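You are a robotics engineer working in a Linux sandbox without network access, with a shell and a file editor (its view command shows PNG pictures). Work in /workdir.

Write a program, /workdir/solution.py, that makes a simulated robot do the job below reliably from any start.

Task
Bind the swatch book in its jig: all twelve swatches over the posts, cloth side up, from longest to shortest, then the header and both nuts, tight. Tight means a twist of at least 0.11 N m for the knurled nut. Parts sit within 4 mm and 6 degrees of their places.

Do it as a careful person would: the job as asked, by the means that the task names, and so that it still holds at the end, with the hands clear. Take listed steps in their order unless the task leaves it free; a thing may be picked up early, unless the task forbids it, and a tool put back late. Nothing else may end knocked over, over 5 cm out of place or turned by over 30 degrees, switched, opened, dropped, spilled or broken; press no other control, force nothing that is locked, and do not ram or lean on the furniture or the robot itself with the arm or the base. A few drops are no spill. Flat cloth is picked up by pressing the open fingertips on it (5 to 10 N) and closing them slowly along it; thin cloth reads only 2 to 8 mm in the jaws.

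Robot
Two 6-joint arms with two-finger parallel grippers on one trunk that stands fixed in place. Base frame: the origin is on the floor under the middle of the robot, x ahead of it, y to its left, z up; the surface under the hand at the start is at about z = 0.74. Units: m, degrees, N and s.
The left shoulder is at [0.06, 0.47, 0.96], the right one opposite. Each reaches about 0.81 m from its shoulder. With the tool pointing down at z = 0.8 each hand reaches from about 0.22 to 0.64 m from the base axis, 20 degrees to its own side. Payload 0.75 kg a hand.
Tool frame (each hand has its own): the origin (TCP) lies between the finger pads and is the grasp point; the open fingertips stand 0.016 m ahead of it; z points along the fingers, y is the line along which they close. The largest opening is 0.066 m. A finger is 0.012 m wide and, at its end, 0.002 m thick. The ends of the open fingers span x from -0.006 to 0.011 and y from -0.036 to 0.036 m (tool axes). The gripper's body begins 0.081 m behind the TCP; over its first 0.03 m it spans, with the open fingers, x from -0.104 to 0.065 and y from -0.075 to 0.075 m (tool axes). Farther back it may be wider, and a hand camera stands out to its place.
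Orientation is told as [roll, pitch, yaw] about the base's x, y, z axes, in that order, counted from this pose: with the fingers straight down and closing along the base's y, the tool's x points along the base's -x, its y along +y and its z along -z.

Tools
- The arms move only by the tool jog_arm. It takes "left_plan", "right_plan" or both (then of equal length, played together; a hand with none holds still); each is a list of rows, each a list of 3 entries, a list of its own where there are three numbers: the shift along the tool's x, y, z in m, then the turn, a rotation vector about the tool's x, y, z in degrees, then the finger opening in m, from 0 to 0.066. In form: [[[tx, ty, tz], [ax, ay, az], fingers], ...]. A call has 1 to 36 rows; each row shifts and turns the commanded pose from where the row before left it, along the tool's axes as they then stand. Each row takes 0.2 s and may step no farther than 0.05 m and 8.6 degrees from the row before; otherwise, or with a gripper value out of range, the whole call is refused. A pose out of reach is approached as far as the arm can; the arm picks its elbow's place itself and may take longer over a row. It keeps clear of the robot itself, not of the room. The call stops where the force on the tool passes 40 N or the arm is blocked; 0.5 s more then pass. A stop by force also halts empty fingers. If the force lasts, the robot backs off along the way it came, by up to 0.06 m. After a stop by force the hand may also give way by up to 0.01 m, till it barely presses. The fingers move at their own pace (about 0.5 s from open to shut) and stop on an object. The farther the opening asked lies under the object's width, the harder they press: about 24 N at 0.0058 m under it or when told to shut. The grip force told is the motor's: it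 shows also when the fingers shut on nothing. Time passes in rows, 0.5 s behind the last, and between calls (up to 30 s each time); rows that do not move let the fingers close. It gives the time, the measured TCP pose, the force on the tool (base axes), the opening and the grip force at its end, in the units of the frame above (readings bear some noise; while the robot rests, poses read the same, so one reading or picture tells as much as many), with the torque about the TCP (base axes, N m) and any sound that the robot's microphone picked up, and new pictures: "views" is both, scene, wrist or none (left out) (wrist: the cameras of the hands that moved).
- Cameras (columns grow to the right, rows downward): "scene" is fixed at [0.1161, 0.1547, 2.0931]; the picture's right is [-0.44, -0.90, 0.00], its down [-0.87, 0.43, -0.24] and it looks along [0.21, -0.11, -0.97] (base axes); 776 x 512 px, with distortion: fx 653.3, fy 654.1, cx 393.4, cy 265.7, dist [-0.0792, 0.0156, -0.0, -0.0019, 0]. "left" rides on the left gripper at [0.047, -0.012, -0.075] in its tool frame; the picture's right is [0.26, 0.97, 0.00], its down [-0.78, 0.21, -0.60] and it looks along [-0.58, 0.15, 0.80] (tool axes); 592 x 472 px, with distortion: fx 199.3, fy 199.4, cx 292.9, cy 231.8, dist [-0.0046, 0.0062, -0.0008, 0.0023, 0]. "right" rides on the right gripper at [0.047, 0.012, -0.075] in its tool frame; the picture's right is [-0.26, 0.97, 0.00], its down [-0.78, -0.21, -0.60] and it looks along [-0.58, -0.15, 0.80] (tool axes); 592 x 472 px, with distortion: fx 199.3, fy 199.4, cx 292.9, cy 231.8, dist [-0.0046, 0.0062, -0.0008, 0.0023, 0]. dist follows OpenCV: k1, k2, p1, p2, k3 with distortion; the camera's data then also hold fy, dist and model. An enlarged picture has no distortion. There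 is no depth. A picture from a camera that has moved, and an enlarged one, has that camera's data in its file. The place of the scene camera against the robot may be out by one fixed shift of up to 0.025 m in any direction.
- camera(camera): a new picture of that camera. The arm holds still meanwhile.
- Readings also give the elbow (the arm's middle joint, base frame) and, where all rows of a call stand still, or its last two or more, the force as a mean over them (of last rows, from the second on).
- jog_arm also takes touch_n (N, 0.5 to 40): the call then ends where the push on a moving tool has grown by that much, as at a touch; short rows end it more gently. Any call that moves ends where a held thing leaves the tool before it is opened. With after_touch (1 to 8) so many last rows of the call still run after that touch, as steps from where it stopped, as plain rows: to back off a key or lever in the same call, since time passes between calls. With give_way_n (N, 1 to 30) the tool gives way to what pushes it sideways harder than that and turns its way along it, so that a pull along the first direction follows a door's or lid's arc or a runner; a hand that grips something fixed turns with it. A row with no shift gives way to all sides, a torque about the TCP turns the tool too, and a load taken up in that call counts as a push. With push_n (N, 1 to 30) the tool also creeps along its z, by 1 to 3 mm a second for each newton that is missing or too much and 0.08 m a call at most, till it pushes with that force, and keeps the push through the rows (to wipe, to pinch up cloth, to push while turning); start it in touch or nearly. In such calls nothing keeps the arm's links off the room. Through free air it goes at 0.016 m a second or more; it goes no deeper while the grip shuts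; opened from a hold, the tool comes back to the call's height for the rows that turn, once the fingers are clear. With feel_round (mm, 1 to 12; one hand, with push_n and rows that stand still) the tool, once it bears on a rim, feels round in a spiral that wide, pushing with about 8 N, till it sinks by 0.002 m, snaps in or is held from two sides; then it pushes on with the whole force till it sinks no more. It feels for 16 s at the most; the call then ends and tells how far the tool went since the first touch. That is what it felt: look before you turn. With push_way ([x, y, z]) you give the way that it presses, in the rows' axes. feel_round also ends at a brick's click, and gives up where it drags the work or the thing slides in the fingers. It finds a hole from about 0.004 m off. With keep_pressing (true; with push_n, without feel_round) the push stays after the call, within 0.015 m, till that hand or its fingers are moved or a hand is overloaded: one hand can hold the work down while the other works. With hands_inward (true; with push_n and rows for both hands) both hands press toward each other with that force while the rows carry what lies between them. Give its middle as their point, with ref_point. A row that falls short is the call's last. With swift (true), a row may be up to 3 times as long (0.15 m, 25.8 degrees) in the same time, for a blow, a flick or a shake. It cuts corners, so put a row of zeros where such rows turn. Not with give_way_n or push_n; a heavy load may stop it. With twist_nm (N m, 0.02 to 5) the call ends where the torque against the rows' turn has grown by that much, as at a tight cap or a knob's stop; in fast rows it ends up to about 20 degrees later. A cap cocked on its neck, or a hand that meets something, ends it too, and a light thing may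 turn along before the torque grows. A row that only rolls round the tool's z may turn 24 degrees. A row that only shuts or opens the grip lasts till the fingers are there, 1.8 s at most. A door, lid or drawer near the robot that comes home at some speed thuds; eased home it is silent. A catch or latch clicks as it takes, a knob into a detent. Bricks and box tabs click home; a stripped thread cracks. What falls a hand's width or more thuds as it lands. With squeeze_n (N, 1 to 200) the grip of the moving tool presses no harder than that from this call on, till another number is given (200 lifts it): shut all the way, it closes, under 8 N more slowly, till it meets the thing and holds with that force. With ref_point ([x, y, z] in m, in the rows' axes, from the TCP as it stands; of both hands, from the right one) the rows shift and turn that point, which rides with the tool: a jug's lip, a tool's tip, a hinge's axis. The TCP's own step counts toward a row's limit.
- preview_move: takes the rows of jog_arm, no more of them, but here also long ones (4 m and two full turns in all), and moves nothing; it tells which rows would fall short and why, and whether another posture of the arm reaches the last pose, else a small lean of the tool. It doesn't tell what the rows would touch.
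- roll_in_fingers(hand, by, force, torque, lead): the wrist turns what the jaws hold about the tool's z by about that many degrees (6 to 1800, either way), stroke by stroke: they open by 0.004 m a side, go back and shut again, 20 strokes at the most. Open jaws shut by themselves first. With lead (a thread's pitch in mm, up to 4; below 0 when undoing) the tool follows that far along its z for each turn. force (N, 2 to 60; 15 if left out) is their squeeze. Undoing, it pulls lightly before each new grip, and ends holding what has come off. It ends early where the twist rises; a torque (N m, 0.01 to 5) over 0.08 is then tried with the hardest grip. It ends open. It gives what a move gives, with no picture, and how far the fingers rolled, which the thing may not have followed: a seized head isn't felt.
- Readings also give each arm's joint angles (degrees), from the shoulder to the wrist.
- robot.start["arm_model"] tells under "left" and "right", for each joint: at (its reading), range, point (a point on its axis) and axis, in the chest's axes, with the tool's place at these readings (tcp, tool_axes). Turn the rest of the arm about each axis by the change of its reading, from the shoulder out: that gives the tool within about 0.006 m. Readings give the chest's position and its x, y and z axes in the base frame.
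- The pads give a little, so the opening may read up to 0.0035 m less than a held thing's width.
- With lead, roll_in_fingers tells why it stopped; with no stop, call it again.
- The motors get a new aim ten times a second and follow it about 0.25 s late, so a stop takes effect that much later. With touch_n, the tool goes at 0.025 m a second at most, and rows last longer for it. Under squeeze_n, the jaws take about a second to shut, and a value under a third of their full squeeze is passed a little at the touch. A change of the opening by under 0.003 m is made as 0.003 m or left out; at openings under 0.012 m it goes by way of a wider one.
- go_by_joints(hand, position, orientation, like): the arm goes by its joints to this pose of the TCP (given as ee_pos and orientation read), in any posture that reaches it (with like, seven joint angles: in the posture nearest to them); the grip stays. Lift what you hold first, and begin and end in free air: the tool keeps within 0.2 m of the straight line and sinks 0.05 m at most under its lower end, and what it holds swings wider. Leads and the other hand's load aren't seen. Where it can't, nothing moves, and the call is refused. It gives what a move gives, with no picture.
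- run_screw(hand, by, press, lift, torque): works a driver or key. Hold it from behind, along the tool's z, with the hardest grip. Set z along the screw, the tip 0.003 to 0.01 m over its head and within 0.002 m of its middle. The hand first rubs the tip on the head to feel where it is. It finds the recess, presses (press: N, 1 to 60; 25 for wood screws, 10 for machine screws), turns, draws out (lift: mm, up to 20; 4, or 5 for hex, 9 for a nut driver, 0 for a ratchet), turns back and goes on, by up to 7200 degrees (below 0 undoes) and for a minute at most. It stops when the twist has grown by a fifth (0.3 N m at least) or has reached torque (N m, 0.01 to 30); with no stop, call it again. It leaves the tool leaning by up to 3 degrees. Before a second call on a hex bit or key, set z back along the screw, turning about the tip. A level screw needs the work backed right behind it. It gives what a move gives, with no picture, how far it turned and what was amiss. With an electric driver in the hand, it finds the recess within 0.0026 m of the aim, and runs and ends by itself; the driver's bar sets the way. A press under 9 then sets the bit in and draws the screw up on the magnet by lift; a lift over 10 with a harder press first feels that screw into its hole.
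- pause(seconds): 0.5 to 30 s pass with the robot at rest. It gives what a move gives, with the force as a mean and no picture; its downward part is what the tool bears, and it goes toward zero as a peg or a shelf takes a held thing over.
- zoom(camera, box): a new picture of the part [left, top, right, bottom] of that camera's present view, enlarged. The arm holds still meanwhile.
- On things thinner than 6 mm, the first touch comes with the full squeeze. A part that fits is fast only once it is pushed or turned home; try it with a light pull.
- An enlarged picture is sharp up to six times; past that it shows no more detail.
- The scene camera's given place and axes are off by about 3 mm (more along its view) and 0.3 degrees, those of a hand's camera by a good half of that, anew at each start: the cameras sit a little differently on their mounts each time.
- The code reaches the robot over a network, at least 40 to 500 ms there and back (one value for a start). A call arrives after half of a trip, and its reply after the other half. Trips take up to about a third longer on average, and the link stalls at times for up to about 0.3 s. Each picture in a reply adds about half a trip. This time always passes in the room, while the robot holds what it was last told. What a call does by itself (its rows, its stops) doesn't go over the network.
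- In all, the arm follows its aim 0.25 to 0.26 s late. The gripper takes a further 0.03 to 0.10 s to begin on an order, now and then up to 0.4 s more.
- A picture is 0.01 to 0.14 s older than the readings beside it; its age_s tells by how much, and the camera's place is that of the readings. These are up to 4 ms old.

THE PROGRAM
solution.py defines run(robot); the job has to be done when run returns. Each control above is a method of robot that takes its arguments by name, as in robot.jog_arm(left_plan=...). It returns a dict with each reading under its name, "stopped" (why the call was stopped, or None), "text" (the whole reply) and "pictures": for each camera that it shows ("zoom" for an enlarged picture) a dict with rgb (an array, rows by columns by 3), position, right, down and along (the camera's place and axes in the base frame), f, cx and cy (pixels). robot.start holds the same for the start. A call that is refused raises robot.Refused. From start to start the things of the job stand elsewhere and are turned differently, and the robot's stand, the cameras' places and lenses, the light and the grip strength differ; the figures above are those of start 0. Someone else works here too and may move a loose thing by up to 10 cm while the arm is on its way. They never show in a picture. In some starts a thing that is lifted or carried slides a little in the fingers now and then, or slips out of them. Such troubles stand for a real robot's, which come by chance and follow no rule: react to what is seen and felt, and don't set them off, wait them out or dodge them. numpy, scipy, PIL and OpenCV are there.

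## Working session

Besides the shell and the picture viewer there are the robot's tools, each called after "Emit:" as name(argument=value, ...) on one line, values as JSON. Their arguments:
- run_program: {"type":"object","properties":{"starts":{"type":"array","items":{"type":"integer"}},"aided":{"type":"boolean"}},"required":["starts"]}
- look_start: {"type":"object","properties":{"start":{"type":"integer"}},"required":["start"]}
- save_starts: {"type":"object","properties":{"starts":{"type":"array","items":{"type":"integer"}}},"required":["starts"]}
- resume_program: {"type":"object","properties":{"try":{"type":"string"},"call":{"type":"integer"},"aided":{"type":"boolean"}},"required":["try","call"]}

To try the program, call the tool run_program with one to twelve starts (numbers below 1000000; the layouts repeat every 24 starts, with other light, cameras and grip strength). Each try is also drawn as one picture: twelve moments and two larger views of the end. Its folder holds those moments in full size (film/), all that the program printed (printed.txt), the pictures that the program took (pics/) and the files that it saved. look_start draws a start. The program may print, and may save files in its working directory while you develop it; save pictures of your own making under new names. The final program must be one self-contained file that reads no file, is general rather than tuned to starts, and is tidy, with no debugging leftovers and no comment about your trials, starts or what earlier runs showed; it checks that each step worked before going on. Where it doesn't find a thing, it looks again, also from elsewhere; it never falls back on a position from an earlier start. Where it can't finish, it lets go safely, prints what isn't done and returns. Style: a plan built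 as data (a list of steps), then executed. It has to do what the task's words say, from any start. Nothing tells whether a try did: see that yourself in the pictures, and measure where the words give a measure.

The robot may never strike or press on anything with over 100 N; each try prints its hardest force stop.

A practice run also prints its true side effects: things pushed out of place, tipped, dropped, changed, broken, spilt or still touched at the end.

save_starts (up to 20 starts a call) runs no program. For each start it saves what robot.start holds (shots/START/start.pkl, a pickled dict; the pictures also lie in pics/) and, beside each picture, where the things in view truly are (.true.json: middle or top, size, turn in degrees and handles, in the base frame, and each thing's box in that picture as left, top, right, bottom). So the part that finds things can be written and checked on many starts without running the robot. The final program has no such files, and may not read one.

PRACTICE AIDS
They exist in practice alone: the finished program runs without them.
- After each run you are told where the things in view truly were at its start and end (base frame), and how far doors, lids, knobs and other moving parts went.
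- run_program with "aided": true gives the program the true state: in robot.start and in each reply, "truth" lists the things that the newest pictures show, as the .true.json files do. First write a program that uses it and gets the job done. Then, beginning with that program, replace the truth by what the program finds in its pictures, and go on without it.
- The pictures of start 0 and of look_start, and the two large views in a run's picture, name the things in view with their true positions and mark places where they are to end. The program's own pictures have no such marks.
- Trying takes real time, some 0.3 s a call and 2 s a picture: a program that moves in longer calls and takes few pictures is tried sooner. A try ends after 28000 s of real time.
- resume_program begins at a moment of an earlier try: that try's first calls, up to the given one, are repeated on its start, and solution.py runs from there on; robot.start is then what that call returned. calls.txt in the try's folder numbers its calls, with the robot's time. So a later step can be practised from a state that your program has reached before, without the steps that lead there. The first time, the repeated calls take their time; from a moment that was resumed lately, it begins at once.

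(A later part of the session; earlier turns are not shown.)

Emit:
run_program(starts=[351,353,335,336,337,338,339,340,341,343,344,345])

```text
start 351: the program ran to its end; ended at 1568 s after 976 calls; force stops 0; side effects: none; picture: runs/052_start351/film.png
truly, at the start (base frame, m): black swatch middle [0.413, -0.019, 0.756], turned -109.0 degrees; brown swatch middle [0.403, 0.432, 0.756], turned -85.0 degrees; red swatch middle [0.385, -0.103, 0.756], turned -109.0 degrees; orange swatch middle [0.41, 0.344, 0.756], turned -85.0 degrees; yellow swatch middle [0.356, -0.186, 0.756], turned -109.0 degrees; green swatch middle [0.418, 0.257, 0.756], turned -85.0 degrees; teal swatch middle [0.55, -0.159, 0.756], turned -109.0 degrees; blue swatch middle [0.585, 0.36, 0.756], turned -85.0 degrees; purple swatch middle [0.578, -0.075, 0.756], turned -109.0 degrees; pink swatch middle [0.522, -0.242, 0.756], turned -109.0 degrees; beige swatch middle [0.577, 0.447, 0.756], turned -85.0 degrees; white swatch middle [0.592, 0.272, 0.756], turned -85.0 degrees; book header middle [0.303, 0.19, 0.745], turned 144.0 degrees; knurled nut middle [0.598, 0.058, 0.748], turned -85.0 degrees; knurled nut middle [0.559, 0.189, 0.748], turned 29.0 degrees; swatch book back middle [0.452, 0.12, 0.791], turned -90.0 degrees
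truly, at the end (base frame, m): black swatch middle [0.454, 0.121, 0.757], turned -91.0 degrees; brown swatch middle [0.459, 0.12, 0.762], turned -91.0 degrees; red swatch middle [0.464, 0.12, 0.767], turned -91.0 degrees; orange swatch middle [0.469, 0.12, 0.772], turned -91.0 degrees; yellow swatch middle [0.475, 0.12, 0.777], turned -91.0 degrees; green swatch middle [0.48, 0.12, 0.782], turned -91.0 degrees; teal swatch middle [0.484, 0.12, 0.787], turned -91.0 degrees; blue swatch middle [0.489, 0.12, 0.792], turned -91.0 degrees; purple swatch middle [0.494, 0.12, 0.797], turned -91.0 degrees; pink swatch middle [0.499, 0.121, 0.802], turned -91.0 degrees; beige swatch middle [0.504, 0.12, 0.807], turned -91.0 degrees; white swatch middle [0.51, 0.12, 0.812], turned -91.0 degrees; book header middle [0.519, 0.12, 0.819], turned -92.0 degrees; knurled nut middle [0.528, 0.099, 0.832], turned -70.0 degrees; knurled nut middle [0.529, 0.139, 0.832], turned 71.0 degrees
The book is bound.

start 353: the program ran to its end; ended at 1738 s after 1020 calls; force stops 0; side effects: none; picture: runs/052_start353/film.png
truly, at the start (base frame, m): black swatch middle [0.424, -0.063, 0.756], turned -72.0 degrees; brown swatch middle [0.401, 0.441, 0.756], turned -77.0 degrees; red swatch middle [0.451, -0.147, 0.756], turned -72.0 degrees; orange swatch middle [0.421, 0.355, 0.756], turned -77.0 degrees; yellow swatch middle [0.479, -0.23, 0.756], turned -72.0 degrees; green swatch middle [0.442, 0.269, 0.756], turned -77.0 degrees; teal swatch middle [0.617, -0.092, 0.756], turned -72.0 degrees; blue swatch middle [0.592, 0.395, 0.756], turned -77.0 degrees; purple swatch middle [0.59, -0.008, 0.756], turned -72.0 degrees; pink swatch middle [0.645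, -0.176, 0.756], turned -72.0 degrees; beige swatch middle [0.572, 0.481, 0.756], turned -77.0 degrees; white swatch middle [0.612, 0.31, 0.756], turned -77.0 degrees; book header middle [0.657, 0.172, 0.745], turned -110.0 degrees; knurled nut middle [0.679, 0.091, 0.748], turned 4.0 degrees; knurled nut middle [0.58, 0.198, 0.748], turned -42.0 degrees; swatch book back middle [0.502, 0.12, 0.791], turned -90.0 degrees
truly, at the end (base frame, m): black swatch middle [0.504, 0.122, 0.757], turned -91.0 degrees; brown swatch middle [0.51, 0.122, 0.762], turned -92.0 degrees; red swatch middle [0.515, 0.122, 0.767], turned -92.0 degrees; orange swatch middle [0.52, 0.121, 0.772], turned -92.0 degrees; yellow swatch middle [0.525, 0.122, 0.777], turned -91.0 degrees; green swatch middle [0.53, 0.121, 0.782], turned -92.0 degrees; teal swatch middle [0.534, 0.122, 0.787], turned -92.0 degrees; blue swatch middle [0.539, 0.122, 0.792], turned -92.0 degrees; purple swatch middle [0.545, 0.122, 0.797], turned -93.0 degrees; pink swatch middle [0.549, 0.121, 0.802], turned -92.0 degrees; beige swatch middle [0.555, 0.121, 0.807], turned -92.0 degrees; white swatch middle [0.559, 0.121, 0.812], turned -92.0 degrees; book header middle [0.569, 0.121, 0.819], turned -92.0 degrees; knurled nut middle [0.578, 0.099, 0.832], turned 65.0 degrees; knurled nut middle [0.579, 0.139, 0.832], turned -25.0 degrees
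The book is bound.

start 335: the program ran to its end; ended at 2576 s after 1505 calls; force stops 0; side effects: none; picture: runs/052_start335/film.png
truly, at the start (base frame, m): black swatch middle [0.431, -0.021, 0.756], turned -88.0 degrees; brown swatch middle [0.412, 0.453, 0.756], turned -93.0 degrees; red swatch middle [0.434, -0.109, 0.756], turned -88.0 degrees; orange swatch middle [0.408, 0.366, 0.756], turned -93.0 degrees; yellow swatch middle [0.437, -0.197, 0.756], turned -88.0 degrees; green swatch middle [0.403, 0.278, 0.756], turned -93.0 degrees; teal swatch middle [0.609, -0.104, 0.756], turned -88.0 degrees; blue swatch middle [0.583, 0.357, 0.756], turned -93.0 degrees; purple swatch middle [0.606, -0.016, 0.756], turned -88.0 degrees; pink swatch middle [0.611, -0.191, 0.756], turned -88.0 degrees; beige swatch middle [0.587, 0.445, 0.756], turned -93.0 degrees; white swatch middle [0.578, 0.269, 0.756], turned -93.0 degrees; book header middle [0.358, 0.148, 0.745], turned 76.0 degrees; knurled nut middle [0.559, 0.519, 0.748], turned 137.0 degrees; knurled nut middle [0.632, 0.049, 0.748], turned -135.0 degrees; swatch book back middle [0.502, 0.12, 0.791], turned -90.0 degrees
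truly, at the end (base frame, m): black swatch middle [0.505, 0.121, 0.757], turned -91.0 degrees; brown swatch middle [0.51, 0.121, 0.762], turned -91.0 degrees; red swatch middle [0.515, 0.121, 0.767], turned -91.0 degrees; orange swatch middle [0.52, 0.121, 0.772], turned -91.0 degrees; yellow swatch middle [0.526, 0.12, 0.777], turned -90.0 degrees; green swatch middle [0.53, 0.119, 0.782], turned -90.0 degrees; teal swatch middle [0.536, 0.119, 0.787], turned -90.0 degrees; blue swatch middle [0.54, 0.12, 0.792], turned -90.0 degrees; purple swatch middle [0.546, 0.119, 0.796], turned -90.0 degrees; pink swatch middle [0.55, 0.118, 0.801], turned -89.0 degrees; beige swatch middle [0.556, 0.119, 0.806], turned -90.0 degrees; white swatch middle [0.561, 0.119, 0.811], turned -90.0 degrees; book header middle [0.57, 0.12, 0.819], turned -90.0 degrees; knurled nut middle [0.559, 0.519, 0.748], turned 137.0 degrees; knurled nut middle [0.666, 0.42, 0.748], turned 170.0 degrees
he left nut down': no hand can bring the left nut to the posts
Trouble with the step 'screw the left nut down': the left nut is not where it was
Trouble with the step 'tighten the left nut': no hand can bring the left nut to the posts
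Trouble with the step 'tighten the left nut': no hand can bring the left nut to the posts
Trouble with the step 'tighten the left nut': no hand can bring the left nut to the posts
Trouble with the step 'tighten the left nut': the left nut is not where it was
Trouble with the step 'tighten the left nut': the left nut is not in the fingers
Trouble with the step 'screw the right nut down': no hand can bring the right nut to the posts
Trouble with the step 'screw the right nut down': no hand can bring the right nut to the posts
Trouble with the step 'screw the right nut down': no hand can bring the right nut to the posts
Trouble with the step 'screw the right nut down': no hand can bring the right nut to the posts
Trouble with the step 'screw the right nut down': no hand can bring the right nut to the posts
Trouble with the step 'tighten the right nut': no hand can bring the right nut to the posts
Trouble with the step 'tighten the right nut': the right nut is not to be found
Trouble with the step 'tighten the right nut': no hand can bring the right nut to the posts
Trouble with the step 'tighten the right nut': the right nut is not to be found
Trouble with the step 'tighten the right nut': no hand can bring the right nut to the posts
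Trouble with the step 'retighten the left nut': the left nut is not to be found
Trouble with the step 'retighten the left nut': no hand can bring the left nut to the posts
Trouble with the step 'retighten the left nut': the left nut is not where it was
Trouble with the step 'retighten the left nut': the left nut is not where it was
Trouble with the step 'retighten the left nut': no hand can bring the left nut to the posts
Trouble with the step 'retighten the right nut': no hand can bring the right nut to the posts
Trouble with the step 'retighten the right nut': the right nut is not to be found
Trouble with the step 'retighten the right nut': no hand can bring the right nut to the posts
Trouble with the step 'retighten the right nut': the right nut is not to be found
Trouble with the step 'retighten the right nut': the right nut is not to be found
Not done: screw the left nut down; tighten the left nut; screw the right nut down; tighten the right nut; retighten the left nut; retighten the right nut

start 336: the program ran to its end; ended at 1595 s after 903 calls; force stops 0; side effects: none; picture: runs/052_start336/film.png
truly, at the start (base frame, m): black swatch middle [0.356, -0.136, 0.756], turned -88.0 degrees; brown swatch middle [0.369, 0.341, 0.756], turned -85.0 degrees; red swatch middle [0.359, -0.224, 0.756], turned -88.0 degrees; orange swatch middle [0.376, 0.254, 0.756], turned -85.0 degrees; yellow swatch middle [0.361, -0.312, 0.756], turned -88.0 degrees; green swatch middle [0.384, 0.166, 0.756], turned -85.0 degrees; teal swatch middle [0.534, -0.218, 0.756], turned -88.0 degrees; blue swatch middle [0.551, 0.269, 0.756], turned -85.0 degrees; purple swatch middle [0.531, -0.13, 0.756], turned -88.0 degrees; pink swatch middle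 [0.536, -0.306, 0.756], turned -88.0 degrees; beige swatch middle [0.543, 0.357, 0.756], turned -85.0 degrees; white swatch middle [0.558, 0.181, 0.756], turned -85.0 degrees; book header middle [0.63, -0.1, 0.745], turned -55.0 degrees; knurled nut middle [0.633, 0.243, 0.748], turned -73.0 degrees; knurled nut middle [0.617, 0.023, 0.748], turned 77.0 degrees; ribbed board middle [0.446, -0.221, 0.747], turned -88.0 degrees
truly, at the end (base frame, m): black swatch middle [0.454, 0.02, 0.757], turned -91.0 degrees; brown swatch middle [0.46, 0.022, 0.762], turned -91.0 degrees; red swatch middle [0.464, 0.021, 0.767], turned -91.0 degrees; orange swatch middle [0.47, 0.021, 0.772], turned -91.0 degrees; yellow swatch middle [0.474, 0.022, 0.777], turned -92.0 degrees; green swatch middle [0.479, 0.022, 0.782], turned -92.0 degrees; teal swatch middle [0.484, 0.022, 0.787], turned -92.0 degrees; blue swatch middle [0.489, 0.021, 0.792], turned -91.0 degrees; purple swatch middle [0.495, 0.021, 0.797], turned -91.0 degrees; pink swatch middle [0.499, 0.021, 0.802], turned -91.0 degrees; beige swatch middle [0.504, 0.02, 0.807], turned -91.0 degrees; white swatch middle [0.51, 0.021, 0.812], turned -91.0 degrees; book header middle [0.519, 0.021, 0.819], turned -91.0 degrees; knurled nut middle [0.528, 0.0, 0.832], turned -105.0 degrees; knurled nut middle [0.529, 0.04, 0.832], turned 87.0 degrees
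Trouble with the step 'put swatch 7 over the posts': swatch 7 sits too far askew in the fingers
The book is bound.

start 337: the program ran to its end; ended at 1492 s after 908 calls; force stops 0; side effects: none; picture: runs/052_start337/film.png
truly, at the start (base frame, m): black swatch middle [0.346, -0.02, 0.756], turned -89.0 degrees; brown swatch middle [0.363, 0.43, 0.756], turned -101.0 degrees; red swatch middle [0.347, -0.108, 0.756], turned -89.0 degrees; orange swatch middle [0.346, 0.343, 0.756], turned -101.0 degrees; yellow swatch middle [0.348, -0.196, 0.756], turned -89.0 degrees; green swatch middle [0.329, 0.257, 0.756], turned -101.0 degrees; teal swatch middle [0.522, -0.107, 0.756], turned -89.0 degrees; blue swatch middle [0.518, 0.31, 0.756], turned -101.0 degrees; purple swatch middle [0.521, -0.019, 0.756], turned -89.0 degrees; pink swatch middle [0.523, -0.195, 0.756], turned -89.0 degrees; beige swatch middle [0.535, 0.396, 0.756], turned -101.0 degrees; white swatch middle [0.501, 0.224, 0.756], turned -101.0 degrees; book header middle [0.242, 0.123, 0.745], turned -149.0 degrees; knurled nut middle [0.298, 0.056, 0.748], turned 30.0 degrees; knurled nut middle [0.623, 0.375, 0.748], turned -79.0 degrees; swatch book back middle [0.402, 0.12, 0.791], turned -90.0 degrees
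truly, at the end (base frame, m): black swatch middle [0.405, 0.121, 0.757], turned -91.0 degrees; brown swatch middle [0.41, 0.121, 0.762], turned -91.0 degrees; red swatch middle [0.415, 0.121, 0.767], turned -91.0 degrees; orange swatch middle [0.419, 0.121, 0.772], turned -90.0 degrees; yellow swatch middle [0.424, 0.12, 0.777], turned -90.0 degrees; green swatch middle [0.429, 0.12, 0.782], turned -90.0 degrees; teal swatch middle [0.435, 0.12, 0.787], turned -90.0 degrees; blue swatch middle [0.439, 0.121, 0.792], turned -90.0 degrees; purple swatch middle [0.445, 0.121, 0.797], turned -90.0 degrees; pink swatch middle [0.45, 0.121, 0.802], turned -91.0 degrees; beige swatch middle [0.455, 0.121, 0.807], turned -91.0 degrees; white swatch middle [0.459, 0.12, 0.812], turned -90.0 degrees; book header middle [0.469, 0.12, 0.819], turned -91.0 degrees; knurled nut middle [0.478, 0.101, 0.832], turned 94.0 degrees; knurled nut middle [0.478, 0.141, 0.832], turned -91.0 degrees; swatch book back middle [0.402, 0.121, 0.791], turned -90.0 degrees
The book is bound.

start 338: the program ran to its end; ended at 1644 s after 949 calls; force stops 0; side effects: none; picture: runs/052_start338/film.png
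truly, at the start (base frame, m): black swatch middle [0.35, -0.115, 0.756], turned -92.0 degrees; brown swatch middle [0.363, 0.346, 0.756], turned -84.0 degrees; red swatch middle [0.347, -0.203, 0.756], turned -92.0 degrees; orange swatch middle [0.373, 0.258, 0.756], turned -84.0 degrees; yellow swatch middle [0.343, -0.291, 0.756], turned -92.0 degrees; green swatch middle [0.382, 0.171, 0.756], turned -84.0 degrees; teal swatch middle [0.522, -0.21, 0.756], turned -92.0 degrees; blue swatch middle [0.546, 0.278, 0.756], turned -84.0 degrees; purple swatch middle [0.525, -0.122, 0.756], turned -92.0 degrees; pink swatch middle [0.518, -0.298, 0.756], turned -92.0 degrees; beige swatch middle [0.537, 0.366, 0.756], turned -84.0 degrees; white swatch middle [0.556, 0.191, 0.756], turned -84.0 degrees; book header middle [0.314, 0.065, 0.745], turned -88.0 degrees; knurled nut middle [0.639, -0.029, 0.748], turned 80.0 degrees; knurled nut middle [0.645, 0.076, 0.748], turned 55.0 degrees; ribbed board middle [0.434, -0.207, 0.747], turned -92.0 degrees
truly, at the end (base frame, m): black swatch middle [0.454, 0.021, 0.757], turned -90.0 degrees; brown swatch middle [0.459, 0.022, 0.762], turned -91.0 degrees; red swatch middle [0.464, 0.023, 0.767], turned -91.0 degrees; orange swatch middle [0.469, 0.023, 0.772], turned -92.0 degrees; yellow swatch middle [0.474, 0.021, 0.777], turned -91.0 degrees; green swatch middle [0.478, 0.021, 0.782], turned -91.0 degrees; teal swatch middle [0.483, 0.022, 0.787], turned -91.0 degrees; blue swatch middle [0.488, 0.021, 0.792], turned -91.0 degrees; purple swatch middle [0.493, 0.022, 0.797], turned -91.0 degrees; pink swatch middle [0.498, 0.022, 0.802], turned -92.0 degrees; beige swatch middle [0.503, 0.021, 0.807],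 turned -91.0 degrees; white swatch middle [0.509, 0.021, 0.812], turned -91.0 degrees; book header middle [0.518, 0.021, 0.819], turned -91.0 degrees; knurled nut middle [0.527, 0.0, 0.832], turned 123.0 degrees; knurled nut middle [0.527, 0.04, 0.832], turned 61.0 degrees
The book is bound.

start 339: the program ran to its end; ended at 1620 s after 1016 calls; force stops 0; side effects: none; picture: runs/052_start339/film.png
truly, at the start (base frame, m): black swatch middle [0.361, -0.117, 0.756], turned -69.0 degrees; brown swatch middle [0.38, 0.373, 0.756], turned -92.0 degrees; red swatch middle [0.392, -0.199, 0.756], turned -69.0 degrees; orange swatch middle [0.378, 0.285, 0.756], turned -92.0 degrees; yellow swatch middle [0.423, -0.281, 0.756], turned -69.0 degrees; green swatch middle [0.375, 0.197, 0.756], turned -92.0 degrees; teal swatch middle [0.556, -0.138, 0.756], turned -69.0 degrees; blue swatch middle [0.553, 0.28, 0.756], turned -92.0 degrees; purple swatch middle [0.525, -0.055, 0.756], turned -69.0 degrees; pink swatch middle [0.587, -0.22, 0.756], turned -69.0 degrees; beige swatch middle [0.555, 0.368, 0.756], turned -92.0 degrees; white swatch middle [0.55, 0.192, 0.756], turned -92.0 degrees; book header middle [0.292, 0.124, 0.745], turned -144.0 degrees; knurled nut middle [0.664, -0.113, 0.748], turned -67.0 degrees; knurled nut middle [0.614, 0.091, 0.748], turned -72.0 degrees; ribbed board middle [0.474, -0.168, 0.747], turned -69.0 degrees
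truly, at the end (base frame, m): black swatch middle [0.455, 0.072, 0.757], turned -92.0 degrees; brown swatch middle [0.459, 0.069, 0.762], turned -91.0 degrees; red swatch middle [0.465, 0.07, 0.767], turned -91.0 degrees; orange swatch middle [0.469, 0.07, 0.772], turned -91.0 degrees; yellow swatch middle [0.475, 0.07, 0.777], turned -91.0 degrees; green swatch middle [0.479, 0.07, 0.782], turned -91.0 degrees; teal swatch middle [0.484, 0.069, 0.787], turned -90.0 degrees; blue swatch middle [0.489, 0.069, 0.792], turned -90.0 degrees; purple swatch middle [0.494, 0.069, 0.797], turned -90.0 degrees; pink swatch middle [0.499, 0.07, 0.802], turned -91.0 degrees; beige swatch middle [0.504, 0.07, 0.807], turned -90.0 degrees; white swatch middle [0.51, 0.07, 0.812], turned -93.0 degrees; book header middle [0.519, 0.07, 0.819], turned -91.0 degrees; knurled nut middle [0.528, 0.049, 0.832], turned -49.0 degrees; knurled nut middle [0.529, 0.089, 0.832], turned -14.0 degrees
Trouble with the step 'put swatch 7 over the posts': stopped in row 12 (left hand): the held thing left the tool; the commanded pose is now the measured one
The book is bound.

start 340: the program ran to its end; ended at 1661 s after 1019 calls; force stops 0; side effects: none; picture: runs/052_start340/film.png
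truly, at the start (base frame, m): black swatch middle [0.334, -0.014, 0.756], turned -83.0 degrees; brown swatch middle [0.333, 0.451, 0.756], turned -87.0 degrees; red swatch middle [0.346, -0.101, 0.756], turned -83.0 degrees; orange swatch middle [0.337, 0.363, 0.756], turned -87.0 degrees; yellow swatch middle [0.357, -0.188, 0.756], turned -83.0 degrees; green swatch middle [0.342, 0.275, 0.756], turned -87.0 degrees; teal swatch middle [0.519, -0.078, 0.756], turned -83.0 degrees; blue swatch middle [0.512, 0.372, 0.756], turned -87.0 degrees; purple swatch middle [0.508, 0.009, 0.756], turned -83.0 degrees; pink swatch middle [0.531, -0.166, 0.756], turned -83.0 degrees; beige swatch middle [0.508, 0.46, 0.756], turned -87.0 degrees; white swatch middle [0.517, 0.284, 0.756], turned -87.0 degrees; book header middle [0.241, 0.098, 0.745], turned -47.0 degrees; knurled nut middle [0.607, -0.039, 0.748], turned -112.0 degrees; knurled nut middle [0.56, 0.098, 0.748], turned -177.0 degrees; swatch book back middle [0.402, 0.12, 0.791], turned -90.0 degrees
truly, at the end (base frame, m): black swatch middle [0.405, 0.121, 0.757], turned -92.0 degrees; brown swatch middle [0.41, 0.121, 0.762], turned -91.0 degrees; red swatch middle [0.415, 0.121, 0.767], turned -91.0 degrees; orange swatch middle [0.42, 0.121, 0.772], turned -91.0 degrees; yellow swatch middle [0.425, 0.12, 0.777], turned -91.0 degrees; green swatch middle [0.43, 0.12, 0.782], turned -91.0 degrees; teal swatch middle [0.435, 0.12, 0.787], turned -91.0 degrees; blue swatch middle [0.44, 0.12, 0.792], turned -91.0 degrees; purple swatch middle [0.445, 0.12, 0.797], turned -91.0 degrees; pink swatch middle [0.449, 0.121, 0.802], turned -91.0 degrees; beige swatch middle [0.455, 0.121, 0.807], turned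 -91.0 degrees; white swatch middle [0.46, 0.12, 0.812], turned -91.0 degrees; book header middle [0.469, 0.121, 0.819], turned -92.0 degrees; knurled nut middle [0.479, 0.1, 0.832], turned 17.0 degrees; knurled nut middle [0.479, 0.14, 0.832], turned 150.0 degrees; swatch book back middle [0.403, 0.12, 0.791], turned -90.0 degrees
The book is bound.

start 341: the program ran to its end; ended at 1356 s after 832 calls; force stops 0; side effects: none; picture: runs/052_start341/film.png
truly, at the start (base frame, m): black swatch middle [0.395, -0.122, 0.756], turned -93.0 degrees; brown swatch middle [0.35, 0.339, 0.756], turned -76.0 degrees; red swatch middle [0.391, -0.21, 0.756], turned -93.0 degrees; orange swatch middle [0.371, 0.253, 0.756], turned -76.0 degrees; yellow swatch middle [0.387, -0.298, 0.756], turned -93.0 degrees; green swatch middle [0.391, 0.168, 0.756], turned -76.0 degrees; teal swatch middle [0.566, -0.218, 0.756], turned -93.0 degrees; blue swatch middle [0.54, 0.295, 0.756], turned -76.0 degrees; purple swatch middle [0.57, -0.13, 0.756], turned -93.0 degrees; pink swatch middle [0.562, -0.306, 0.756], turned -93.0 degrees; beige swatch middle [0.52, 0.38, 0.756], turned -76.0 degrees; white swatch middle [0.561, 0.209, 0.756], turned -76.0 degrees; book header middle [0.309, 0.069, 0.745], turned 103.0 degrees; knurled nut middle [0.647, -0.117, 0.748], turned -154.0 degrees; knurled nut middle [0.627, 0.12, 0.748], turned 97.0 degrees; ribbed board middle [0.479, -0.214, 0.747], turned -93.0 degrees
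truly, at the end (base frame, m): black swatch middle [0.454, 0.019, 0.757], turned -90.0 degrees; brown swatch middle [0.459, 0.022, 0.762], turned -92.0 degrees; red swatch middle [0.464, 0.021, 0.767], turned -91.0 degrees; orange swatch middle [0.469, 0.02, 0.772], turned -91.0 degrees; yellow swatch middle [0.474, 0.021, 0.777], turned -91.0 degrees; green swatch middle [0.478, 0.019, 0.782], turned -90.0 degrees; teal swatch middle [0.484, 0.021, 0.787], turned -92.0 degrees; blue swatch middle [0.489, 0.021, 0.792], turned -92.0 degrees; purple swatch middle [0.494, 0.021, 0.797], turned -91.0 degrees; pink swatch middle [0.498, 0.021, 0.802], turned -91.0 degrees; beige swatch middle [0.504, 0.021, 0.807], turned -92.0 degrees; white swatch middle [0.508, 0.02, 0.812], turned -91.0 degrees; book header middle [0.518, 0.02, 0.819], turned -91.0 degrees; knurled nut middle [0.528, -0.001, 0.832], turned -113.0 degrees; knurled nut middle [0.528, 0.039, 0.832], turned 100.0 degrees
The book is bound.

start 343: the program ran to its end; ended at 1351 s after 908 calls; force stops 0; side effects: none; picture: runs/052_start343/film.png
truly, at the start (base frame, m): black swatch middle [0.373, -0.095, 0.756], turned -102.0 degrees; brown swatch middle [0.342, 0.332, 0.756], turned -84.0 degrees; red swatch middle [0.355, -0.181, 0.756], turned -102.0 degrees; orange swatch middle [0.351, 0.244, 0.756], turned -84.0 degrees; yellow swatch middle [0.336, -0.267, 0.756], turned -102.0 degrees; green swatch middle [0.36, 0.157, 0.756], turned -84.0 degrees; teal swatch middle [0.526, -0.218, 0.756], turned -102.0 degrees; blue swatch middle [0.525, 0.262, 0.756], turned -84.0 degrees; purple swatch middle [0.544, -0.132, 0.756], turned -102.0 degrees; pink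 swatch middle [0.507, -0.304, 0.756], turned -102.0 degrees; beige swatch middle [0.516, 0.35, 0.756], turned -84.0 degrees; white swatch middle [0.534, 0.175, 0.756], turned -84.0 degrees; book header middle [0.294, 0.011, 0.745], turned 99.0 degrees; knurled nut middle [0.669, 0.357, 0.748], turned 85.0 degrees; knurled nut middle [0.662, -0.212, 0.748], turned -111.0 degrees; ribbed board middle [0.44, -0.199, 0.747], turned -102.0 degrees
truly, at the end (base frame, m): black swatch middle [0.453, 0.02, 0.757], turned -91.0 degrees; brown swatch middle [0.458, 0.021, 0.762], turned -91.0 degrees; red swatch middle [0.464, 0.02, 0.767], turned -91.0 degrees; orange swatch middle [0.469, 0.02, 0.772], turned -91.0 degrees; yellow swatch middle [0.473, 0.021, 0.777], turned -91.0 degrees; green swatch middle [0.479, 0.02, 0.782], turned -91.0 degrees; teal swatch middle [0.483, 0.02, 0.787], turned -91.0 degrees; blue swatch middle [0.489, 0.019, 0.792], turned -91.0 degrees; purple swatch middle [0.494, 0.019, 0.797], turned -91.0 degrees; pink swatch middle [0.499, 0.02, 0.802], turned -91.0 degrees; beige swatch middle [0.504, 0.019, 0.807], turned -91.0 degrees; white swatch middle [0.509, 0.02, 0.812], turned -91.0 degrees; book header middle [0.518, 0.02, 0.819], turned -92.0 degrees; knurled nut middle [0.528, 0.039, 0.832], turned 84.0 degrees; knurled nut middle [0.527, -0.001, 0.832], turned -14.0 degrees
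Trouble with the step 'screw the right nut down': the right nut is not where it was
The book is bound.

start 344: the program ran to its end; ended at 1575 s after 978 calls; force stops 0; side effects: none; picture: runs/052_start344/film.png
truly, at the start (base frame, m): black swatch middle [0.384, -0.176, 0.756], turned -107.0 degrees; brown swatch middle [0.396, 0.296, 0.756], turned -86.0 degrees; red swatch middle [0.359, -0.26, 0.756], turned -107.0 degrees; orange swatch middle [0.402, 0.208, 0.756], turned -86.0 degrees; yellow swatch middle [0.333, -0.344, 0.756], turned -107.0 degrees; green swatch middle [0.407, 0.12, 0.756], turned -86.0 degrees; teal swatch middle [0.526, -0.311, 0.756], turned -107.0 degrees; blue swatch middle [0.577, 0.219, 0.756], turned -86.0 degrees; purple swatch middle [0.552, -0.226, 0.756], turned -107.0 degrees; pink swatch middle [0.501, -0.395, 0.756], turned -107.0 degrees; beige swatch middle [0.571, 0.306, 0.756], turned -86.0 degrees; white swatch middle [0.582, 0.131, 0.756], turned -86.0 degrees; book header middle [0.292, 0.177, 0.745], turned 91.0 degrees; knurled nut middle [0.665, 0.152, 0.748], turned -171.0 degrees; knurled nut middle [0.494, 0.047, 0.748], turned -39.0 degrees; ribbed board middle [0.442, -0.285, 0.747], turned -107.0 degrees
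truly, at the end (base frame, m): black swatch middle [0.454, -0.029, 0.757], turned -91.0 degrees; brown swatch middle [0.459, -0.029, 0.762], turned -91.0 degrees; red swatch middle [0.464, -0.03, 0.767], turned -91.0 degrees; orange swatch middle [0.469, -0.029, 0.772], turned -91.0 degrees; yellow swatch middle [0.474, -0.029, 0.777], turned -92.0 degrees; green swatch middle [0.479, -0.029, 0.782], turned -92.0 degrees; teal swatch middle [0.484, -0.029, 0.787], turned -91.0 degrees; blue swatch middle [0.489, -0.03, 0.792], turned -91.0 degrees; purple swatch middle [0.494, -0.029, 0.797], turned -92.0 degrees; pink swatch middle [0.499, -0.03, 0.802], turned -92.0 degrees; beige swatch middle [0.504, -0.03, 0.807], turned -92.0 degrees; white swatch middle [0.509, -0.03, 0.812], turned -91.0 degrees; book header middle [0.518, -0.03, 0.819], turned -91.0 degrees; knurled nut middle [0.528, -0.011, 0.832], turned -180.0 degrees; knurled nut middle [0.528, -0.051, 0.832], turned -20.0 degrees
Trouble with the step 'retighten the left nut': the left nut does not feel tight
The book is bound.

start 345: the program ran to its end; ended at 2088 s after 1069 calls; force stops 0; side effects: none; picture: runs/052_start345/film.png
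truly, at the start (base frame, m): black swatch middle [0.471, -0.07, 0.756], turned -78.0 degrees; brown swatch middle [0.419, 0.395, 0.756], turned -85.0 degrees; red swatch middle [0.489, -0.157, 0.756], turned -78.0 degrees; orange swatch middle [0.427, 0.308, 0.756], turned -85.0 degrees; yellow swatch middle [0.507, -0.243, 0.756], turned -78.0 degrees; green swatch middle [0.434, 0.22, 0.756], turned -85.0 degrees; teal swatch middle [0.661, -0.122, 0.756], turned -78.0 degrees; blue swatch middle [0.601, 0.322, 0.756], turned -85.0 degrees; purple swatch middle [0.643, -0.035, 0.756], turned -78.0 degrees; pink swatch middle [0.678, -0.208, 0.756], turned -78.0 degrees; beige swatch middle [0.594, 0.41, 0.756], turned -85.0 degrees; white swatch middle [0.609, 0.235, 0.756], turned -85.0 degrees; book header middle [0.343, 0.13, 0.745], turned 117.0 degrees; knurled nut middle [0.685, 0.161, 0.748], turned 55.0 degrees; knurled nut middle [0.638, 0.074, 0.748], turned -107.0 degrees; swatch book back middle [0.502, 0.07, 0.791], turned -90.0 degrees
truly, at the end (base frame, m): black swatch middle [0.503, 0.073, 0.757], turned -92.0 degrees; brown swatch middle [0.508, 0.073, 0.762], turned -92.0 degrees; red swatch middle [0.514, 0.071, 0.767], turned -91.0 degrees; orange swatch middle [0.518, 0.072, 0.772], turned -91.0 degrees; yellow swatch middle [0.523, 0.071, 0.777], turned -91.0 degrees; green swatch middle [0.528, 0.072, 0.782], turned -92.0 degrees; teal swatch middle [0.534, 0.072, 0.787], turned -92.0 degrees; blue swatch middle [0.539, 0.071, 0.792], turned -92.0 degrees; purple swatch middle [0.543, 0.071, 0.797], turned -92.0 degrees; pink swatch middle [0.548, 0.071, 0.802], turned -92.0 degrees; beige swatch middle [0.553, 0.072, 0.807],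 turned -93.0 degrees; white swatch middle [0.558, 0.071, 0.812], turned -91.0 degrees; book header middle [0.568, 0.071, 0.819], turned -93.0 degrees; knurled nut middle [0.577, 0.09, 0.832], turned 61.0 degrees; knurled nut middle [0.577, 0.05, 0.832], turned -86.0 degrees
Trouble with the step 'put swatch 10 over the posts': swatch 10 is not where it was
Trouble with the step 'screw the right nut down': stopped in row 13 (left hand): the held thing left the tool; the commanded pose is now the measured one
The book is bound.
```

```bash
cd /workdir && cat runs/052_start335/printed.txt | head -60; cat src/i_nuts.py
```

```text
Trouble with the step 'put swatch 3 over the posts': stopped in row 14 (left hand): the held thing left the tool; the commanded pose is now the measured one
Trouble with the step 'screw the left nut down': no hand can bring the left nut to the posts
Trouble with the step 'screw the left nut down': no hand can bring the left nut to the posts
Trouble with the step 'screw the left nut down': no hand can bring the left nut to the posts
Trouble with the step 'screw the left nut down': no hand can bring the left nut to the posts
Trouble with the step 'screw the left nut down': the left nut is not where it was
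Trouble with the step 'tighten the left nut': no hand can bring the left nut to the posts
Trouble with the step 'tighten the left nut': no hand can bring the left nut to the posts
Trouble with the step 'tighten the left nut': no hand can bring the left nut to the posts
Trouble with the step 'tighten the left nut': the left nut is not where it was
Trouble with the step 'tighten the left nut': the left nut is not in the fingers
Trouble with the step 'screw the right nut down': no hand can bring the right nut to the posts
Trouble with the step 'screw the right nut down': no hand can bring the right nut to the posts
Trouble with the step 'screw the right nut down': no hand can bring the right nut to the posts
Trouble with the step 'screw the right nut down': no hand can bring the right nut to the posts
Trouble with the step 'screw the right nut down': no hand can bring the right nut to the posts
Trouble with the step 'tighten the right nut': no hand can bring the right nut to the posts
Trouble with the step 'tighten the right nut': the right nut is not to be found
Trouble with the step 'tighten the right nut': no hand can bring the right nut to the posts
Trouble with the step 'tighten the right nut': the right nut is not to be found
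Trouble with the step 'tighten the right nut': no hand can bring the right nut to the posts
Trouble with the step 'retighten the left nut': the left nut is not to be found
Trouble with the step 'retighten the left nut': no hand can bring the left nut to the posts
Trouble with the step 'retighten the left nut': the left nut is not where it was
Trouble with the step 'retighten the left nut': the left nut is not where it was
Trouble with the step 'retighten the left nut': no hand can bring the left nut to the posts
Trouble with the step 'retighten the right nut': no hand can bring the right nut to the posts
Trouble with the step 'retighten the right nut': the right nut is not to be found
Trouble with the step 'retighten the right nut': no hand can bring the right nut to the posts
Trouble with the step 'retighten the right nut': the right nut is not to be found
Trouble with the step 'retighten the right nut': the right nut is not to be found
Not done: screw the left nut down; tighten the left nut; screw the right nut down; tighten the right nut; retighten the left nut; retighten the right nut
# ---------------------------------------------------------------- the nuts

LEAD_IN = 0.003               # how far a centred nut drops over its post before the thread takes
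RUN_DOWN = 0.006              # and how far it runs on the thread
SEATED = 0.0014               # the widest gap that a picture shows under a seated nut
NIP = 28 * DEG                # in longer strokes a nut that no longer turns would roll out of the fingers
SNUG, TIGHT, HARD = 0.06, 0.11, 0.22          # twists, which the arm counts beyond the friction of its joints


def sight_header(arm, table, nut, T):
    """One picture of the header and of a nut at about this pose; gives the view and the header's pose in it, if it shows."""
    header = table.header
    view = arm.look(np.vstack([apply(header.T, header.corners(0.002)[::2]), apply(T, nut.corners(0.005))]))
    bare = view.covered.copy()
    view.cover(nut.corners(0.001), T)
    for other in table.nuts:
        if other.placed and other is not nut:
            view.cover(other.corners(0.002), other.T)
    found = best_pose(view, header, [(header.T, [0.004, 0.004, 0.003, 0.5 * DEG, 0.5 * DEG, 3 * DEG])], 0.008)
    view.covered = bare
    return view, found


def gap_under(arm, table, nut):
    """Looks for a nut on its post and gives the gap between it and the header; None if it is not there."""
    expected = nut.T if nut.placed else shift(z=RUN_DOWN) @ table.seat(nut)
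    view, header = sight_header(arm, table, nut, expected)
    found = best_pose(view, nut, [(shift(z=rise) @ expected, [0.003, 0.003, 0.002, DEG, DEG, 1e-4]) for rise in (0, -0.005, 0.004)], 0.006)
    if found is None:
        return None
    x, y, z = apply(inv(table.header.T if header is None else header) @ found, FOOT) - (0, nut.post, 0)
    note("  NUT", mm((x, y, z)), "to go", mm(nut.to_go), "NO HEADER" if header is None else "", TRUE_NUT(arm))
    if np.hypot(x, y) > (0.008 if header is None else 0.004):
        return None
    nut.T = level(*found[:3, 3])
    if header is None:
        return nut.to_go
    nut.to_go = np.clip(nut.to_go, z - 0.0013 if z > SEATED else -np.inf, max(z, 0) + 0.0003)
    return z


def swing_round(arm, place, hold, end, pace=7.5 * DEG, **options):
    """Swings the hand about the upright through a place, as far as this azimuth."""
    start = heading(arm.pose @ inv(hold))
    count = int(abs(end - start) / pace) + 1
    arm.move(*[level(*place, azimuth) @ hold for azimuth in np.linspace(start, end, count + 1)[1:]], **options)


def turn_nut(arm, nut, hold, angle, twist, pace=7.5 * DEG):
    """Turns the gripped nut clockwise and opens the fingers; tells whether its twist ended the stroke."""
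    start, stiff = heading(arm.pose @ inv(hold)), False
    try:
        swing_round(arm, nut.T[:3, 3] - PITCH * angle / (2 * np.pi) * UP, hold, start - angle, pace, free=False, twist_nm=twist)
    except Stopped as stop:
        stiff = "torque" in str(stop)
        if not stiff:
            raise
    advance = PITCH * (start - heading(arm.pose @ inv(hold))) / (2 * np.pi)
    note("  TURN", "%.0f of %.0f" % (advance / PITCH * 360, angle / DEG), "%.3f" % twist, "STIFF" if stiff else "free", mm(arm.pose[:3, 3] - apply(nut.T @ hold, (0, 0, 0))), mm(arm.width))
    nut.T, nut.to_go = shift(z=-advance) @ nut.T, nut.to_go - advance
    arm.grip(NUT_OPENING)
    return stiff


def sight_tip(arm, table, over):
    """Holds the nut as low over its post as still lets the camera see the tip, and measures both in one picture."""
    nut = arm.held
    for higher in (0, 0.004, 0.008, 0.014):
        eye = apply(inv(arm.load), arm.mount[:3, 3])
        clear = 0.003 + higher + 0.012 * (eye[2] + NUT_HEIGHT) / -eye[0]
        travel(arm, arm.pulled_in(over(clear + 0.004)))
        arm.move(arm.pulled_in(over(clear), 0), step=0.004)
        view, header = sight_header(arm, table, nut, arm.pose @ arm.load)
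        view.cover(nut.corners(), inspect(arm, view))
        tip = None if header is None else fit_tip(view, header, nut.post)
        if tip is not None:
            return tip
    raise Trouble("the post for %s is not to be seen" % nut.name)


def start_nut(arm, table):
    """Sets the held nut on its post and turns it into the thread."""
    nut, seat = arm.held, table.seat(arm.held)
    half = np.clip(stroke_of(arm, seat, inv(arm.load)), 15 * DEG, 45 * DEG)
    tip = apply(table.header.T, (0, nut.post, TIP_ABOVE_HEADER))

    def over(rise):
        return level(*tip - FOOT + rise * UP, arm.azimuth(seat) + half) @ inv(arm.load)
    for _ in range(4):
        tip = sight_tip(arm, table, over)
        arm.settle(over(0.002), apply(arm.load, FOOT), across=0.001, height=0.003, tries=3)
        for stir in (0, 0.0013, 0.002, 0.003):
            arm.creep(over(-LEAD_IN - 0.003), apply(arm.load, FOOT), free=False, stir=stir)
            sunk = tip - apply(inspect(arm), FOOT)
            note("  SUNK", mm(stir), mm(sunk))
            if sunk[2] > 0.7 * LEAD_IN:
                break
        if sunk[2] > 0.7 * LEAD_IN and np.hypot(*sunk[:2]) < 0.004:
            nut.T, nut.placed, nut.to_go, arm.held = level(*tip - FOOT - LEAD_IN * UP), True, RUN_DOWN, None
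            turn_nut(arm, nut, inv(arm.load), 2 * half, TIGHT)
            return
    raise Trouble("%s did not go onto its post" % nut.name)


def surround(arm, table, nut, hold, half):
    """Brings the open fingers round a nut on its post, at the start of a stroke; gives the gap under the nut."""
    def goal():
        return level(*nut.T[:3, 3], arm.azimuth(nut.T) + half) @ hold
    measured = None
    if arm.in_step and np.linalg.norm(arm.miss(goal())) < 0.01:
        swing_round(arm, nut.T[:3, 3], hold, arm.azimuth(nut.T) + half)
        measured = gap_under(arm, table, nut)
    for rise in (0.02, 0.03, 0.012):
        if measured is None:
            arm.opening = NUT_OPENING
            travel(arm, arm.pulled_in(shift(z=rise) @ goal()))
            measured = gap_under(arm, table, nut)
            if measured is not None:
                arm.move(goal(), step=0.008)
                measured = gap_under(arm, table, nut) or measured
    if measured is None:
        nut.placed, nut.T = False, None
        raise Trouble("%s is not on its post" % nut.name)
    arm.settle(goal(), across=0.0015, tries=3)
    return measured


def run_down(arm, table, nut, hold):
    """Turns a nut till it bears on the header: in long strokes at first, in short ones near the end."""
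    def stroke(longest):
        return np.clip(2 * np.pi * (nut.to_go - 0.0003) / PITCH, 40 * DEG, longest)
    twist, stiff = SNUG, False
    for _ in range(70):
        planned = stroke(2 * stroke_of(arm, table.seat(nut), hold))
        if surround(arm, table, nut, hold, planned / 2) < SEATED and (stiff or nut.to_go < -0.0015):
            return
        twist = min(twist + 0.015 * stiff, TIGHT)
        arm.grip(0)
        stiff = turn_nut(arm, nut, hold, stroke(planned), twist)
    raise Trouble("%s does not run down" % nut.name)


def tighten(arm, table, nut, hold):
    """Nips a seated nut up as hard as the fingers can turn it, and feels in between that it resists."""
    def nip(twist):
        surround(arm, table, nut, hold, NIP / 2)
        arm.grip(0)
        return turn_nut(arm, nut, hold, NIP, twist, 3.5 * DEG)
    nip(HARD)
    nip(HARD)
    if not any(nip(twist) for twist in [TIGHT, 0.09, 0.075] + [SNUG] * 9):
        raise Trouble("%s does not feel tight" % nut.name)
    nip(HARD)
    if surround(arm, table, nut, hold, 0) > SEATED + 0.0005:
        raise Trouble("%s does not bear on the header" % nut.name)
```

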